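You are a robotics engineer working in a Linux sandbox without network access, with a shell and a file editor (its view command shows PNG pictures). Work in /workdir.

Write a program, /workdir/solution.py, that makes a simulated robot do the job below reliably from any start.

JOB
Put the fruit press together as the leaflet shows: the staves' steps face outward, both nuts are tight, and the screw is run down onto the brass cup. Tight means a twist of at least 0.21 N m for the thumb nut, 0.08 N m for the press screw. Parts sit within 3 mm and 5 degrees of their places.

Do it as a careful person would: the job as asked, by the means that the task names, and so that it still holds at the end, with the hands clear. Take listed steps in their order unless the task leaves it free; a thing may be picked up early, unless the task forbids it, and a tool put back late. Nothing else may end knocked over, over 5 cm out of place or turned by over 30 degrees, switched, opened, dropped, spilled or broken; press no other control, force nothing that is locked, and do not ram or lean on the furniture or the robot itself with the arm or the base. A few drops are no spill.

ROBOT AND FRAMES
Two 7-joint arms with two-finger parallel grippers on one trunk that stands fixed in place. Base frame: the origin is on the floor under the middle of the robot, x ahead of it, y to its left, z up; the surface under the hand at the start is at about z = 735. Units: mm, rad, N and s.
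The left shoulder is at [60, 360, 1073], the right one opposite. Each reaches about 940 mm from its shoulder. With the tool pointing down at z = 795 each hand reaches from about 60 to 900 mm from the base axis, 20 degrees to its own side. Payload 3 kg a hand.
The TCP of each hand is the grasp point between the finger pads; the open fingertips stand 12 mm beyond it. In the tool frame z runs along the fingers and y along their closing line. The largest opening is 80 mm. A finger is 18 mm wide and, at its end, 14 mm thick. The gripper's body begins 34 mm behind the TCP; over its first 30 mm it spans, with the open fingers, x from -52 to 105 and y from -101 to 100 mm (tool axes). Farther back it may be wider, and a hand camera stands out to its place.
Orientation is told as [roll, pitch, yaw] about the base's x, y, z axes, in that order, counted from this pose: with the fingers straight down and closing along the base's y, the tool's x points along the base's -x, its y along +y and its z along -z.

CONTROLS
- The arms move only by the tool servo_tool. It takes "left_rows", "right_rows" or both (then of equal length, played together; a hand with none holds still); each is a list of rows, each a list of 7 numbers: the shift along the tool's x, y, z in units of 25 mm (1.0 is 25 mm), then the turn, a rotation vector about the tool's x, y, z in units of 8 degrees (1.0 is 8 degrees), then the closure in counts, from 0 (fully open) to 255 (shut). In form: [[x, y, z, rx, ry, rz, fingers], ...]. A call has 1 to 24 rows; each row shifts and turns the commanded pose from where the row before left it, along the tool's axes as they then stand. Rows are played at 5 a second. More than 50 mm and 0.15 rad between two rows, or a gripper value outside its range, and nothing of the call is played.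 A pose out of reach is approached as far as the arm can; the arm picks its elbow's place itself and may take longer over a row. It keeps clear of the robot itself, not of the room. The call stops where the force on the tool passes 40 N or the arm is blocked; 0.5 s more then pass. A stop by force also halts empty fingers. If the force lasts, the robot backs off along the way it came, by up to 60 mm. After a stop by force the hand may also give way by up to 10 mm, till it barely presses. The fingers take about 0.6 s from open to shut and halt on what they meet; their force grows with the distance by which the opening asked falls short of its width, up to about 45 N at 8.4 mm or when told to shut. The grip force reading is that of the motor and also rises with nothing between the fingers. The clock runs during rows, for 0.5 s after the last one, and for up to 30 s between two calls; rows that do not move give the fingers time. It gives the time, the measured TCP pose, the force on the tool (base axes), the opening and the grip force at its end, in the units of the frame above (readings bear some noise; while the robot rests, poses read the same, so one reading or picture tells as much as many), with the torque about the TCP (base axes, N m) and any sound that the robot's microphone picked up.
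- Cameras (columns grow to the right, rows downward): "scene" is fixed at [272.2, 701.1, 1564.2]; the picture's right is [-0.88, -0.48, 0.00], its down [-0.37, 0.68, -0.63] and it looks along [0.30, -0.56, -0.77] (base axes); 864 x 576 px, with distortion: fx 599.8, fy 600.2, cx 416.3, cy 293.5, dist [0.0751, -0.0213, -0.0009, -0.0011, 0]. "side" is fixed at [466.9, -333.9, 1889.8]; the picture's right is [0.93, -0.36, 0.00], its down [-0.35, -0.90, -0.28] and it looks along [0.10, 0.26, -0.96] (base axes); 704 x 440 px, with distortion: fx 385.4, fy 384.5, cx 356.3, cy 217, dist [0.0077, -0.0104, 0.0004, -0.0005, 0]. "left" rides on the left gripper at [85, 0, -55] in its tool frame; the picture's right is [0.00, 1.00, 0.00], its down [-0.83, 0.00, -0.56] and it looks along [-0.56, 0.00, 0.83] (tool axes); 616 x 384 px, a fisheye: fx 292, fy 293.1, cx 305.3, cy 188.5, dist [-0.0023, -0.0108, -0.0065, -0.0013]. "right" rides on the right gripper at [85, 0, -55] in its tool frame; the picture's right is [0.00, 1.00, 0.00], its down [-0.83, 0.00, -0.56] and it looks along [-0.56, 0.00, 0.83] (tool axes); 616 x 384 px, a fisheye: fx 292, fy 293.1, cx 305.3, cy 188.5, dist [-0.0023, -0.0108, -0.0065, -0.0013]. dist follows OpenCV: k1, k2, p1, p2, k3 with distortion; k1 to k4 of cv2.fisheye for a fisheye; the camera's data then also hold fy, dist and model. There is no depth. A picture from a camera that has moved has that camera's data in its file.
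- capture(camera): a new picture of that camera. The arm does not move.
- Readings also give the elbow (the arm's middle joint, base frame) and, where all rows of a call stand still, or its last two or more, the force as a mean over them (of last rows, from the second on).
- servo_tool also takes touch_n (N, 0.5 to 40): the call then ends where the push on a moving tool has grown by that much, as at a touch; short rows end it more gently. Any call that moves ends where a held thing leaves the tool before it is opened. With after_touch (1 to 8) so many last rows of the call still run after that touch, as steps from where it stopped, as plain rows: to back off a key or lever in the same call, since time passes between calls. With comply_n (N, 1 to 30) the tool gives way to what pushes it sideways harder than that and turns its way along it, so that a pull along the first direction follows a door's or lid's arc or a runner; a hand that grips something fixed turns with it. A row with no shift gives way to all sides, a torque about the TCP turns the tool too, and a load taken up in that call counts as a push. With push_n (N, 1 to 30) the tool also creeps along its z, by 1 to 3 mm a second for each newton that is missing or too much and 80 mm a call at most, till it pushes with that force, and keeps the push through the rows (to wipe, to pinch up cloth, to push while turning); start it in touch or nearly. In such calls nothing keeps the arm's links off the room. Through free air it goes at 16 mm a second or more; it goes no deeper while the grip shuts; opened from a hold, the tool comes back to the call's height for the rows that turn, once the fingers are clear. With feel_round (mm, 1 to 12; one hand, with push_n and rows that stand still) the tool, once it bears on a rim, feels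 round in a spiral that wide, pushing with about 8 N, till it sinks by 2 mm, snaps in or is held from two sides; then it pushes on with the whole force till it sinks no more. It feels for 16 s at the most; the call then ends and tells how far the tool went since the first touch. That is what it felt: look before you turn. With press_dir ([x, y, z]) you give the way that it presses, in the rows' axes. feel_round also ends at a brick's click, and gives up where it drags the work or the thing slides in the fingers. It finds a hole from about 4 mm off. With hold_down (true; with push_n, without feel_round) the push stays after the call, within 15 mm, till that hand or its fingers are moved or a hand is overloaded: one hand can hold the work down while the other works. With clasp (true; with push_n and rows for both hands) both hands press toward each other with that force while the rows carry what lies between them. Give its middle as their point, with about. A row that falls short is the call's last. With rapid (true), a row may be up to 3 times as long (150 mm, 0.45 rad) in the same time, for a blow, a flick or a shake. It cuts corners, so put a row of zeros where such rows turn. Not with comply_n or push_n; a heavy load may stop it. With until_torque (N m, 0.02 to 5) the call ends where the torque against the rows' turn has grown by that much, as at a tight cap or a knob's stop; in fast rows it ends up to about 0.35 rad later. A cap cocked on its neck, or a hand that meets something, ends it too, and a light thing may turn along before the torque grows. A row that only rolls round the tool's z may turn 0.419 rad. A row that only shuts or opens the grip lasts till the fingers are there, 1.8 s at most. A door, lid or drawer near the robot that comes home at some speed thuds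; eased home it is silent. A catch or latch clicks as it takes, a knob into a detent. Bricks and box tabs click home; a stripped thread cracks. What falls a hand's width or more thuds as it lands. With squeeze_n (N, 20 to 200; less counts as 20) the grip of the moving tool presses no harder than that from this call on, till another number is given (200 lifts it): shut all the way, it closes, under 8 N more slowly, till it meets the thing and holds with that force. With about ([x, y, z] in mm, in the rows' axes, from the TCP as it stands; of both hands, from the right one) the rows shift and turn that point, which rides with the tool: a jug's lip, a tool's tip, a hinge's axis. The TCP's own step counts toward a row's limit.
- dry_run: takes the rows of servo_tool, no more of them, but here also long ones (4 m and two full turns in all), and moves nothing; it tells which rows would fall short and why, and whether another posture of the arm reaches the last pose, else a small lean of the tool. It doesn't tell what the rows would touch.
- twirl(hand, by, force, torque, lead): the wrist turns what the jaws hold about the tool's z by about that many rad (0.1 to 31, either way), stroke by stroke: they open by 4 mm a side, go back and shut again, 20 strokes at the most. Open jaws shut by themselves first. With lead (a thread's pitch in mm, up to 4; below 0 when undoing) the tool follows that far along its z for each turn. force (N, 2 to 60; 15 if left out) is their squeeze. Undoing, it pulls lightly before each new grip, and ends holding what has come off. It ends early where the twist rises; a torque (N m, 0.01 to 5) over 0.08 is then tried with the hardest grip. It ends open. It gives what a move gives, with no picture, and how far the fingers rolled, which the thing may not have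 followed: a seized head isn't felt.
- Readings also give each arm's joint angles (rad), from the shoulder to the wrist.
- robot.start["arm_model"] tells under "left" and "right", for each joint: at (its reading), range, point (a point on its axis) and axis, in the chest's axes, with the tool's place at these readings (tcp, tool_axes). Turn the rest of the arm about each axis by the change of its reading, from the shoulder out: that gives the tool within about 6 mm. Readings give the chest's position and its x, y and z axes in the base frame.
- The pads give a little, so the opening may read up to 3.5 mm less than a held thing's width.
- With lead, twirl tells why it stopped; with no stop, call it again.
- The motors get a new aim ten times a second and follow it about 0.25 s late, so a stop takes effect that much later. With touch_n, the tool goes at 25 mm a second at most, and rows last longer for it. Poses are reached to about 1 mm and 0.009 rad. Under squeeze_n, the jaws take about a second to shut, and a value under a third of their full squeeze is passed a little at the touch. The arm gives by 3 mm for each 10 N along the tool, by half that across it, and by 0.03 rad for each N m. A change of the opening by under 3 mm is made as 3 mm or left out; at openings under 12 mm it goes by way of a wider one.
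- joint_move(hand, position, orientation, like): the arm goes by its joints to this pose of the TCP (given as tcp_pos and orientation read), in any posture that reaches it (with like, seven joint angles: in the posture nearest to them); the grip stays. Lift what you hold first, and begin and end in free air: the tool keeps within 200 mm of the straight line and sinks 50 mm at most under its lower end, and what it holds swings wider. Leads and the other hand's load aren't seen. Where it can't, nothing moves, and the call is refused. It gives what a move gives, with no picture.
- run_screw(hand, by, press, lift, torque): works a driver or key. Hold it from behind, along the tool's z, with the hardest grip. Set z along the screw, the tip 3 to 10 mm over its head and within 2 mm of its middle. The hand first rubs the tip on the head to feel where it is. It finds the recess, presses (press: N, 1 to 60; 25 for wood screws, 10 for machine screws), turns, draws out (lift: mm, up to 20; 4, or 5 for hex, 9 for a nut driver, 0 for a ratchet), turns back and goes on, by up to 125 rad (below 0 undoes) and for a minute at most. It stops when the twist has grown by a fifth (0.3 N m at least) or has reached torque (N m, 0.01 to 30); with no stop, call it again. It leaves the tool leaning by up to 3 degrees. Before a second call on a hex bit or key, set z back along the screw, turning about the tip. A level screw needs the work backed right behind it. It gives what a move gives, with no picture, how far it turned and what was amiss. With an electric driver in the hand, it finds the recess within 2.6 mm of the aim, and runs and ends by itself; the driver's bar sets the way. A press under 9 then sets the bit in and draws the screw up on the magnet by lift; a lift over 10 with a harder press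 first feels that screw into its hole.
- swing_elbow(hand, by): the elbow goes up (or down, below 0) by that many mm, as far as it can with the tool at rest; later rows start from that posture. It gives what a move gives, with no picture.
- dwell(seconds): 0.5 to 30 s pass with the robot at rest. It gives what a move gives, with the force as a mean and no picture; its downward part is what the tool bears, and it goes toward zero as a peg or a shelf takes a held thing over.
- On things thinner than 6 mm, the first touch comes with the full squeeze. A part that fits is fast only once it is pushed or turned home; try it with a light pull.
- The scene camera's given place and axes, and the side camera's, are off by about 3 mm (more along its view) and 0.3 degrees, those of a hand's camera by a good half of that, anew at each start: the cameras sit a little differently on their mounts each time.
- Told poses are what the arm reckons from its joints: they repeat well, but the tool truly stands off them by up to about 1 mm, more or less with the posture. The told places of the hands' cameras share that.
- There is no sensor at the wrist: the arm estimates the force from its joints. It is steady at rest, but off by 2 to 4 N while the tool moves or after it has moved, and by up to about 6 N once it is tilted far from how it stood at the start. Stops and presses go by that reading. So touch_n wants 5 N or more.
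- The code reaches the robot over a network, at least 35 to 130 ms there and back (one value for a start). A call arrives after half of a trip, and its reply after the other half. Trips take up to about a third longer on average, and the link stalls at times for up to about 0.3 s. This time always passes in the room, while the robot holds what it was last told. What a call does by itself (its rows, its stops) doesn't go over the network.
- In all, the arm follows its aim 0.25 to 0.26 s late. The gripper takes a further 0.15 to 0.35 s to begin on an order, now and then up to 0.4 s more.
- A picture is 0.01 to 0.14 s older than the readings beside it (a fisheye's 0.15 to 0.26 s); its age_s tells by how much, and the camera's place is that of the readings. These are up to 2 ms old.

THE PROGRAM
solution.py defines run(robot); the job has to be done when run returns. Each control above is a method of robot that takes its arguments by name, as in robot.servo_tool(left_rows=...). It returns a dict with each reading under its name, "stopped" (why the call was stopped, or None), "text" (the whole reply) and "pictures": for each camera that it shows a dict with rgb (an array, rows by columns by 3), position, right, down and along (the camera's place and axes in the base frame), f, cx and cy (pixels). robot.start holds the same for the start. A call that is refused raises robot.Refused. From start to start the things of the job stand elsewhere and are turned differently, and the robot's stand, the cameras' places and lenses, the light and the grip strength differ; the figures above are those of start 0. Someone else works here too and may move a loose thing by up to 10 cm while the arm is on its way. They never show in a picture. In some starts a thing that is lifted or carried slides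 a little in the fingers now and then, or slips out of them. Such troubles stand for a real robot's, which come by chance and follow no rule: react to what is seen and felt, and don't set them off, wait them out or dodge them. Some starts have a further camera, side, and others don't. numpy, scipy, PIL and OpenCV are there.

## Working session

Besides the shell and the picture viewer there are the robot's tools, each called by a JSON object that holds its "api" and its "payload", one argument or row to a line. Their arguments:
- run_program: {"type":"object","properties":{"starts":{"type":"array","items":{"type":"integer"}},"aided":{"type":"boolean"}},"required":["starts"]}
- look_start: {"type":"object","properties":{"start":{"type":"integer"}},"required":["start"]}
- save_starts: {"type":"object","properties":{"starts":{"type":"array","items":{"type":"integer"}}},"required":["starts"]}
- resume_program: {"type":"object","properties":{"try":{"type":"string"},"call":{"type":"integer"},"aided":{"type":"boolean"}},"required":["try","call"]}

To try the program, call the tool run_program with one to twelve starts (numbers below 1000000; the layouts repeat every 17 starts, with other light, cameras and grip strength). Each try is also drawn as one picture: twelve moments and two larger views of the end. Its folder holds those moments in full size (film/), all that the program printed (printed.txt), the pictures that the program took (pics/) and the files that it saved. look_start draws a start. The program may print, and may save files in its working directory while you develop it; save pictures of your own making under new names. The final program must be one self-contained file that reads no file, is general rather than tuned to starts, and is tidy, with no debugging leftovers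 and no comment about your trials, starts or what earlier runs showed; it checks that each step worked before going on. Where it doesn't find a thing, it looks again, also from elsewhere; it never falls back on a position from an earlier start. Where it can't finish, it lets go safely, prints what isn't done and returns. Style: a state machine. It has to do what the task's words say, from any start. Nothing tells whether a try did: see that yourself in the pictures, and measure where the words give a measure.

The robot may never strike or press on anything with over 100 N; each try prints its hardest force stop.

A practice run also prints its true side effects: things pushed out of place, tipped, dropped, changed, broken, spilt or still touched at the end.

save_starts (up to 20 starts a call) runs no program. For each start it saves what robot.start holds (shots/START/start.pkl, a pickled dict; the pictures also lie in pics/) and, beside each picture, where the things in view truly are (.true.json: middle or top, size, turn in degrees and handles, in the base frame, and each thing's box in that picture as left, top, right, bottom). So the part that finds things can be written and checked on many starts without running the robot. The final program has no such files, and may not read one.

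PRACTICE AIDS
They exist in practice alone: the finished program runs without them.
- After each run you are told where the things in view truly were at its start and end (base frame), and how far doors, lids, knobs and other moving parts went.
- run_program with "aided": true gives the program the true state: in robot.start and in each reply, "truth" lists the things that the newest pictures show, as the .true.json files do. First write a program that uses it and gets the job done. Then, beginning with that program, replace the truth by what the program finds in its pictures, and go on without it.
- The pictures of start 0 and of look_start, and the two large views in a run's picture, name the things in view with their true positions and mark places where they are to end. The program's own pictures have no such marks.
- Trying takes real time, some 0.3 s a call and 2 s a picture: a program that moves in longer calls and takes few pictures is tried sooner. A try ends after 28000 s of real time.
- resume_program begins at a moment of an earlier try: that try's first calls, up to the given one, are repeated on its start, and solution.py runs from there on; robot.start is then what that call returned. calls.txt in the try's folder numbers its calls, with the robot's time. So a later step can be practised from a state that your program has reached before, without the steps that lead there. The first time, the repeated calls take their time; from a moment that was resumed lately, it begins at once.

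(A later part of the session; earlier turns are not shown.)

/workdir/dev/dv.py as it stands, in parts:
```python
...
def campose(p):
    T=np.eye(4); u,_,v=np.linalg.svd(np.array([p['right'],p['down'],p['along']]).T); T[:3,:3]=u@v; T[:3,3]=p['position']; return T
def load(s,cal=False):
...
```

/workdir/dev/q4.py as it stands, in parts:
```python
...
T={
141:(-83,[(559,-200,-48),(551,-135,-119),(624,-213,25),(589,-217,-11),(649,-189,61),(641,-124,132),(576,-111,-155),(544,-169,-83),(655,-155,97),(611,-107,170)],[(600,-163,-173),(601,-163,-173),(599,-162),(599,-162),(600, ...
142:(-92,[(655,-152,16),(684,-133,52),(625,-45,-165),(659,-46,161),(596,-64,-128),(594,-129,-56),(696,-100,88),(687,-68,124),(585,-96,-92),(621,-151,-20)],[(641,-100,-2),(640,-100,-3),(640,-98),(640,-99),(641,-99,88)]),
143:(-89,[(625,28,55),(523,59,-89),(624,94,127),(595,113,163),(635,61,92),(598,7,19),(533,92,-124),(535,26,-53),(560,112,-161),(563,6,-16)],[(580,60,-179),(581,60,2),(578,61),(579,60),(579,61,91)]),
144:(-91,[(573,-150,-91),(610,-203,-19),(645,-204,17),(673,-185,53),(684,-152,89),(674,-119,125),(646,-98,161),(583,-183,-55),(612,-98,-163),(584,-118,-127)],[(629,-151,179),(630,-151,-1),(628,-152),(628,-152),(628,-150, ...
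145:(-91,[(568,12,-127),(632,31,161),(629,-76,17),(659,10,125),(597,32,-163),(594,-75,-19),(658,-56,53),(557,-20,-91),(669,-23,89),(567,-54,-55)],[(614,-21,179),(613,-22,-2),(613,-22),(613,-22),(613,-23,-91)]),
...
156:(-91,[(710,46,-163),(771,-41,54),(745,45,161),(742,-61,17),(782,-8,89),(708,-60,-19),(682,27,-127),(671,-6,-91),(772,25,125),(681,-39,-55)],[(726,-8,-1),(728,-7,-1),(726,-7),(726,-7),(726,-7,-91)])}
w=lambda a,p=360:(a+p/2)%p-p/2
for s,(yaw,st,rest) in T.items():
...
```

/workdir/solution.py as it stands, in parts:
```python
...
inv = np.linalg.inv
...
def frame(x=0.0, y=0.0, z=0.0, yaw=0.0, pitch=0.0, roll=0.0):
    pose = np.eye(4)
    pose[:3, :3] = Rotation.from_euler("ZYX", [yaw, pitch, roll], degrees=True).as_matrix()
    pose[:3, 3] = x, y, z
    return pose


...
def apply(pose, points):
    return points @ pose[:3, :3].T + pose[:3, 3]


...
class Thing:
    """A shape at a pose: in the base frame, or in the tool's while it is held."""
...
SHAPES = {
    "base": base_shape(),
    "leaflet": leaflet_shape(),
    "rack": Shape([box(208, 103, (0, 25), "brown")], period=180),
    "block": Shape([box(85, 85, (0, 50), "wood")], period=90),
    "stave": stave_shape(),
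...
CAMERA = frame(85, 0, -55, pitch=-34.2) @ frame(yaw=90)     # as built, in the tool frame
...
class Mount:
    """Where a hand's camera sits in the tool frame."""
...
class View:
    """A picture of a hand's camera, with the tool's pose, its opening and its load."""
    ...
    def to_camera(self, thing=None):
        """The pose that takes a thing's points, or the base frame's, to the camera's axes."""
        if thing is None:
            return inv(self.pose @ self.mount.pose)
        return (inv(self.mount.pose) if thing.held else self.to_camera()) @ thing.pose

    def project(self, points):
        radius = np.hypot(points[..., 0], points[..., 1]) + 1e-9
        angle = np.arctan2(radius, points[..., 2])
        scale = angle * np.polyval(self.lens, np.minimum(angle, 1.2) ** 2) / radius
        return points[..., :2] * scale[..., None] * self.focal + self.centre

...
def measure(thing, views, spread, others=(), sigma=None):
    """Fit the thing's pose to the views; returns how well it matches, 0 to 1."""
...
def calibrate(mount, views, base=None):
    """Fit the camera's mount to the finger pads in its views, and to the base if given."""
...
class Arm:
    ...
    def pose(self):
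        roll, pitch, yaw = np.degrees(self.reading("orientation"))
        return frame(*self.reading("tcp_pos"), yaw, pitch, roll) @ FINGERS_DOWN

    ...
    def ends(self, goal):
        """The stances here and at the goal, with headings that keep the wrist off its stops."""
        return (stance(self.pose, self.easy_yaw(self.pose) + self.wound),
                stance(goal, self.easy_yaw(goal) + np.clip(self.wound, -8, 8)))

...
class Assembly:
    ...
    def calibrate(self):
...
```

View /workdir/out/ends.png

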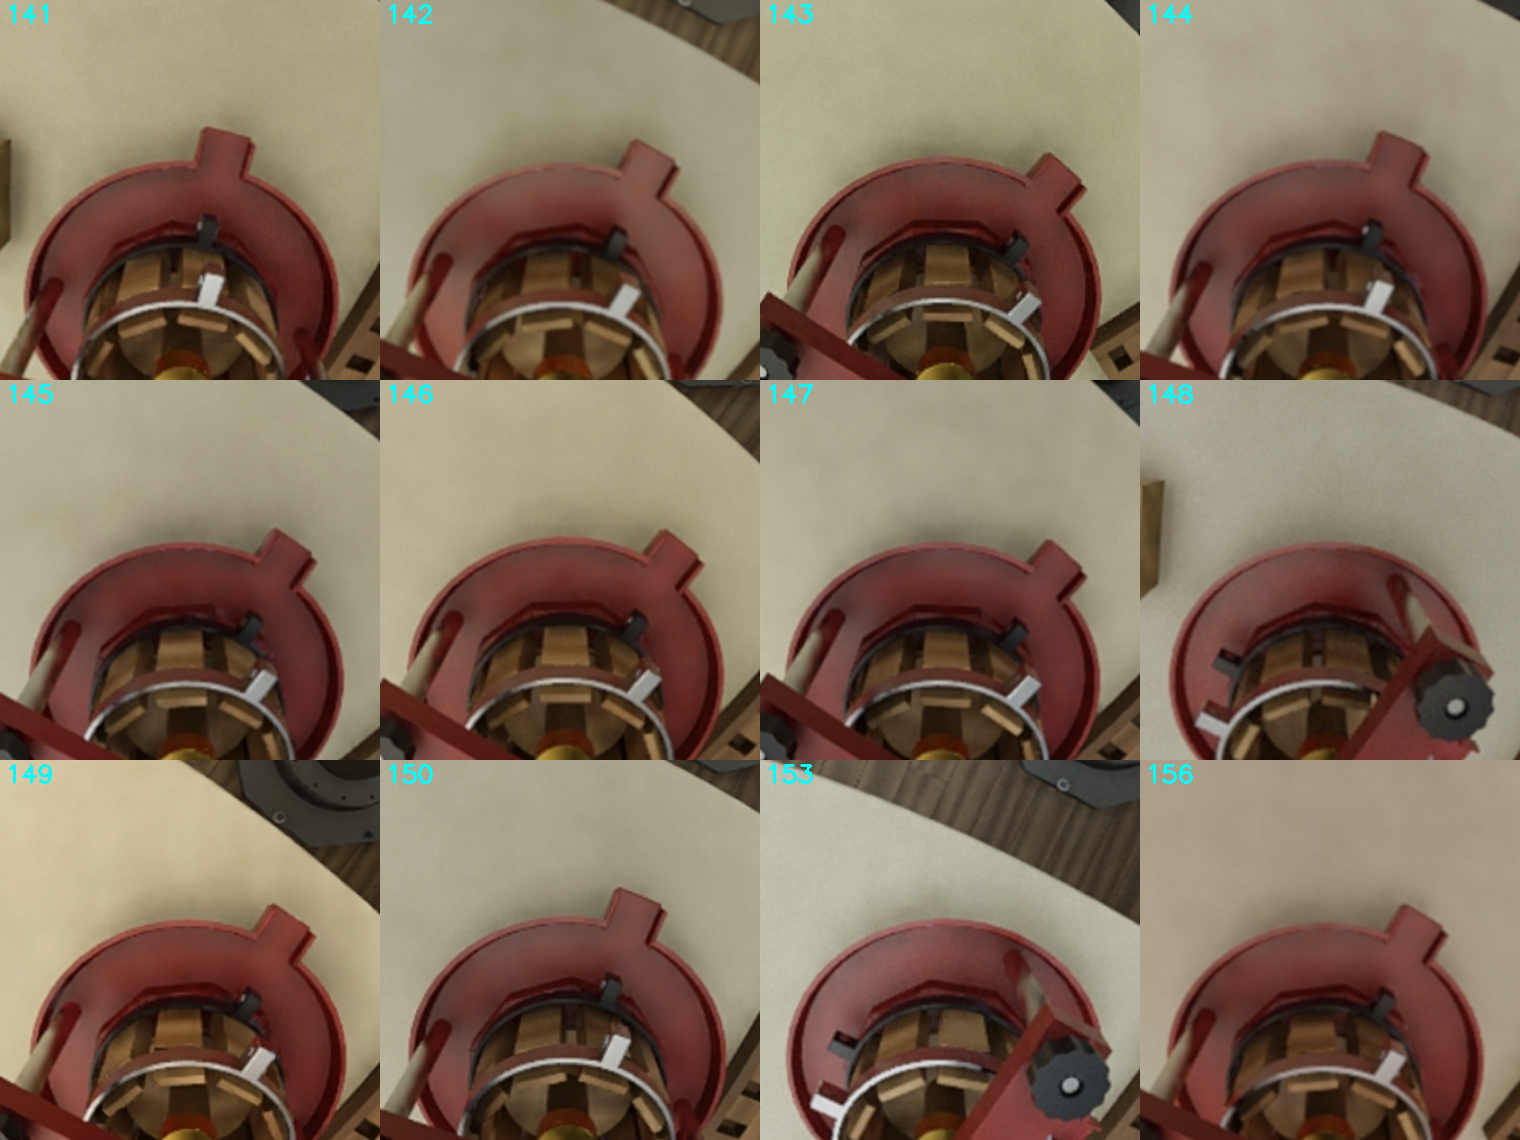

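View /workdir/runs/046_start149/film.png

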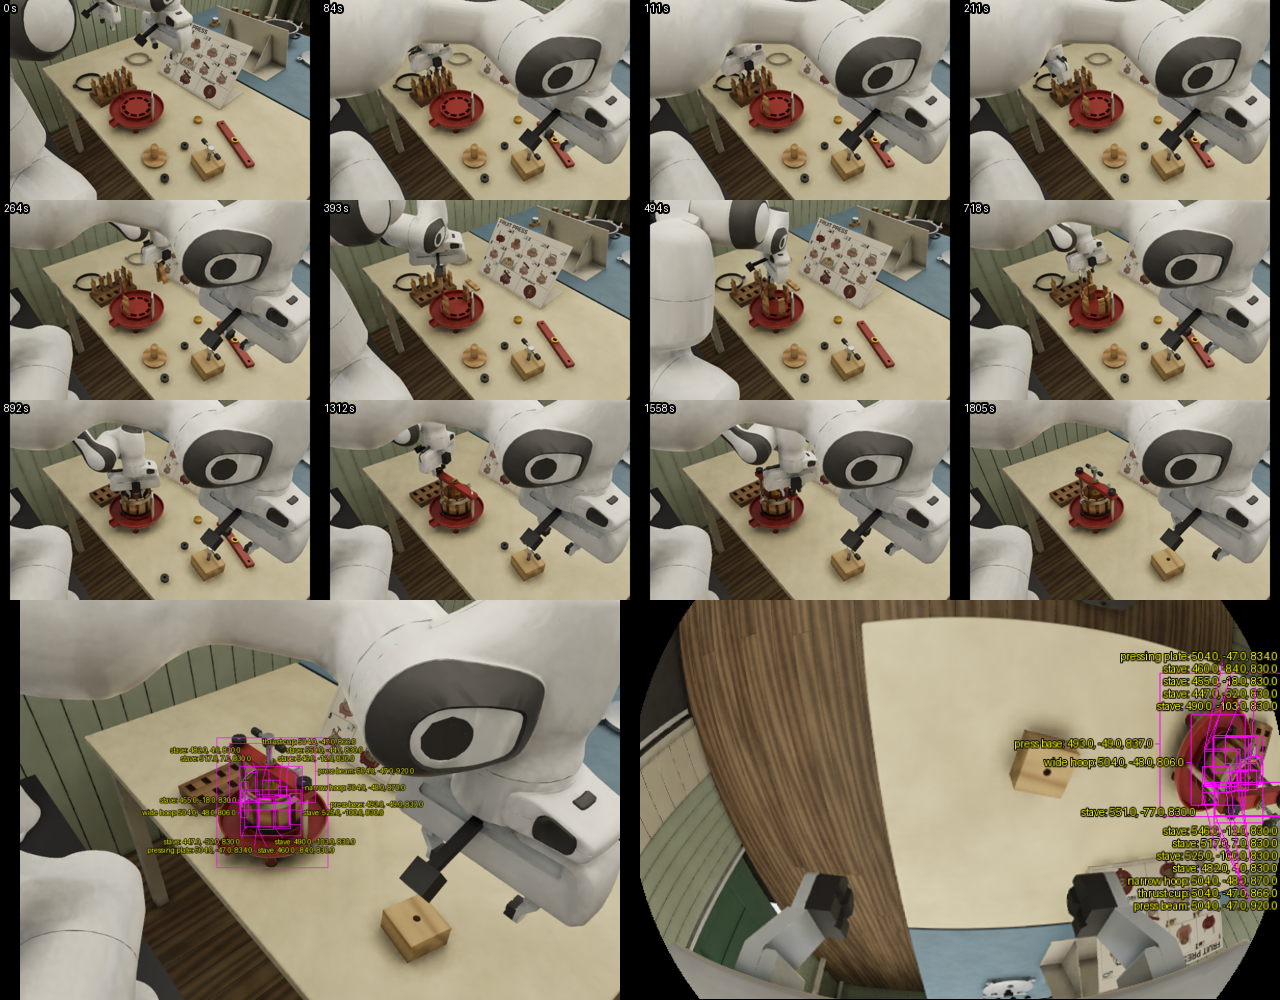

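```bash
cd /workdir/dev && cat > q5.py <<'E'
from dv import *
np.set_printoptions(precision=1,suppress=True,linewidth=200)
import re
src=open('q4.py').read(); exec(src[:src.index('w=lambda')])
ims=[]
for s,(yaw,st,rest) in T.items():
    P=sorted(glob.glob(f'../runs/046_start{s}/pics/*.png'),key=lambda f:int(f.split('/')[-1].split('_')[0]))[-3:]
    V=[]
    for f in P:
        d=json.load(open(f.replace('.png','.json'))); d['rgb']=cv2.imread(f)[:,:,::-1].copy()
        c=np.eye(4); c[:3,:3]=Rotation.from_matrix(np.array([d['right'],d['down'],d['along']]).T).as_matrix(); c[:3,3]=d['position']
        V.append(View(d,c@inv(CAMERA),Mount(CAMERA.copy()),80))
    c=np.array(st,float)[:,:2].mean(0); B=frame(*c,735,yaw)
    base=Thing('base',SHAPES['base'],B); beam=Thing('beam',SHAPES['beam'],B@frame(z=172))
    m=V[0].mount
    for v in V: v.mount=m
    calibrate(m,V); 
    measure(beam,V,(4,4,4,0,0,2),[base]); ref=beam.pose@frame(z=-172); out=[]
    for name,at,turns in (('nut',frame(-98,0,190),(0,10,20)),('nut',frame(98,0,190),(0,10,20)),('screw',frame(z=140),range(0,180,10))):
        best=[]
        for t in turns:
            th=Thing(name,SHAPES[name],ref@at@frame(yaw=t)); best.append((measure(th,V,(2,2,7,0,0,6),[beam]),(inv(ref@at)@th.pose)[2,3]))
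        out.append('%s dz %+.1f (m %.2f)'%(name,max(best)[1],max(best)[0]))
    print(s,*out,sep='  ')
    p=V[0].project(apply(V[0].to_camera(),apply(B,np.array([[0,0,170.]]))))[0].astype(int)
    im=cv2.imread(P[0]); im=cv2.copyMakeBorder(im,200,200,200,200,0)[p[1]+200-125:p[1]+200+115,p[0]+200-170:p[0]+200+170]
    im=cv2.resize(im,(400,282),interpolation=cv2.INTER_AREA); im=np.clip(im*1.5,0,255).astype(np.uint8); cv2.putText(im,str(s),(5,22),0,.8,(255,255,0),2); ims.append(im)
cv2.imwrite('/workdir/out/ends.png',np.vstack([np.hstack(ims[i:i+4]) for i in range(0,12,4)]))
E
python3 q5.py; cd ..; md5sum solution.py runs/046_start149/solution.py; grep -n "joint_move\|twirl" runs/046_start149/calls.txt | tr '\n' ' '
```

```text
141  nut dz -0.3 (m 0.68)  nut dz +0.0 (m 0.76)  screw dz -0.1 (m 0.61)
142  nut dz +0.2 (m 0.67)  nut dz -0.0 (m 0.65)  screw dz -0.1 (m 0.61)
143  nut dz -0.2 (m 0.64)  nut dz +0.2 (m 0.73)  screw dz +0.1 (m 0.63)
144  nut dz +0.0 (m 0.68)  nut dz -0.1 (m 0.69)  screw dz -0.2 (m 0.62)
145  nut dz -0.0 (m 0.67)  nut dz +0.3 (m 0.73)  screw dz -0.0 (m 0.57)
146  nut dz -0.0 (m 0.62)  nut dz +0.1 (m 0.71)  screw dz +0.1 (m 0.61)
147  nut dz +0.5 (m 0.58)  nut dz -0.2 (m 0.69)  screw dz -0.1 (m 0.61)
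148  nut dz -0.2 (m 0.47)  nut dz -0.4 (m 0.72)  screw dz -0.1 (m 0.64)
149  nut dz -0.0 (m 0.68)  nut dz +0.1 (m 0.79)  screw dz -0.2 (m 0.63)
150  nut dz -0.1 (m 0.74)  nut dz +0.4 (m 0.77)  screw dz -0.0 (m 0.67)
153  nut dz -0.7 (m 0.55)  nut dz -0.0 (m 0.71)  screw dz -0.2 (m 0.64)
156  nut dz +0.1 (m 0.60)  nut dz +0.3 (m 0.65)  screw dz -0.2 (m 0.61)
3611233550ca791ba7584a787ea3e86b  solution.py
3611233550ca791ba7584a787ea3e86b  runs/046_start149/solution.py
73:73 225.5 s joint_move 74:74 228.6 s joint_move 76:76 235.0 s joint_move 82:82 247.1 s joint_move 83:83 250.2 s joint_move 106:106 328.5 s joint_move 108:108 331.7 s joint_move 117:117 347.0 s joint_move 118:118 349.3 s joint_move 236:236 647.0 s joint_move 246:246 668.1 s joint_move 248:248 671.7 s joint_move 257:257 687.8 s joint_move 258:258 690.8 s joint_move 495:495 1142.4 s joint_move 501:501 1215.5 s twirl 502:502 1277.0 s twirl 503:503 1312.0 s twirl 561:561 1464.0 s twirl 562:562 1525.3 s twirl 563:563 1558.4 s twirl 715:715 1805.1 s joint_move 
```

View /workdir/out/ends.png

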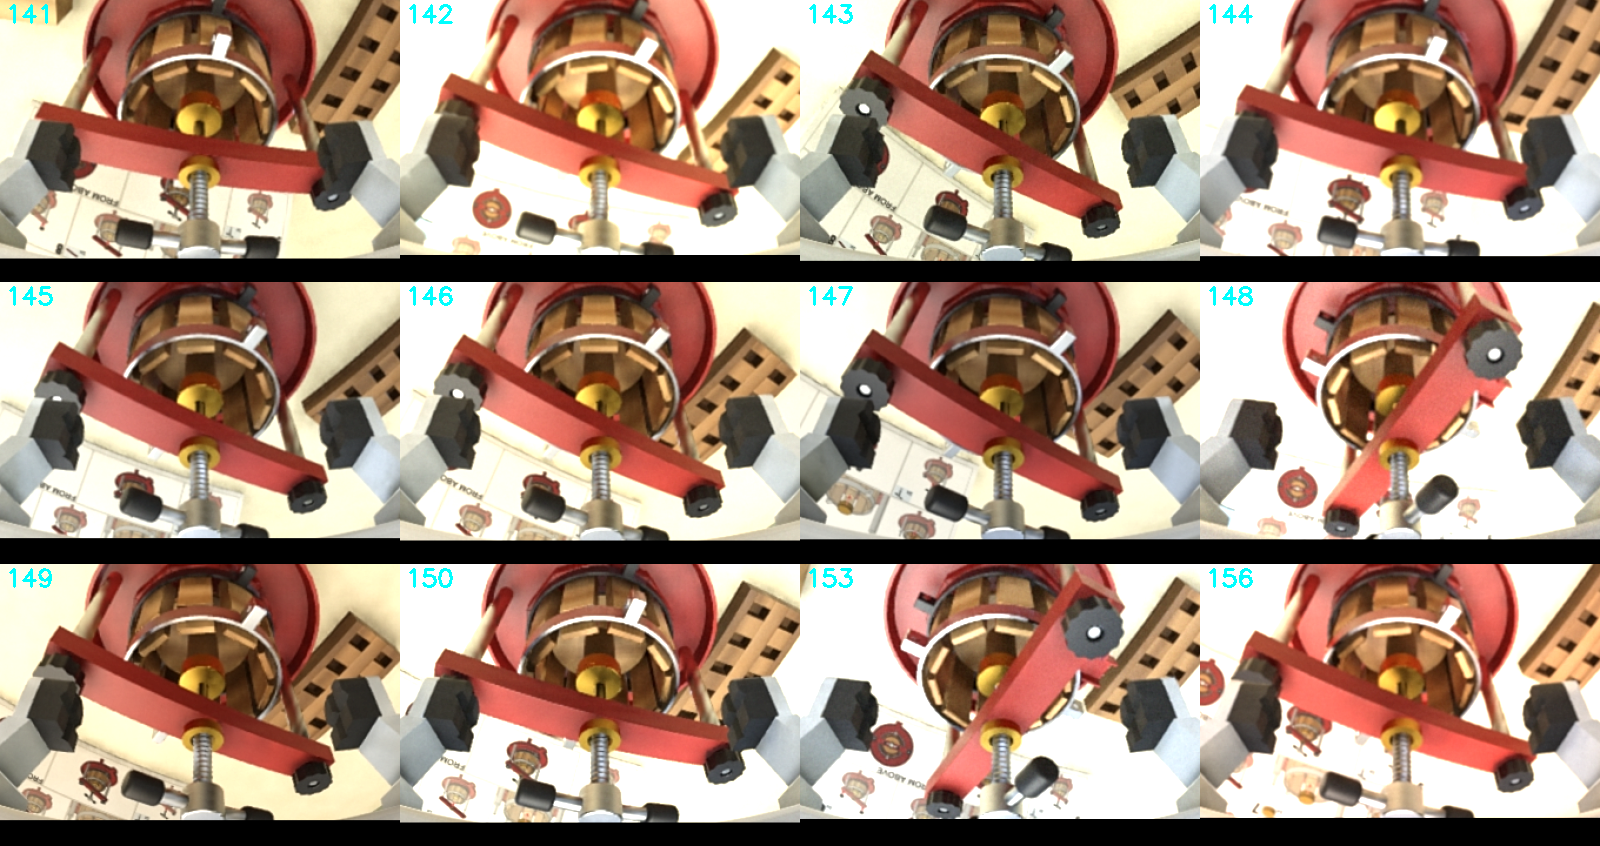

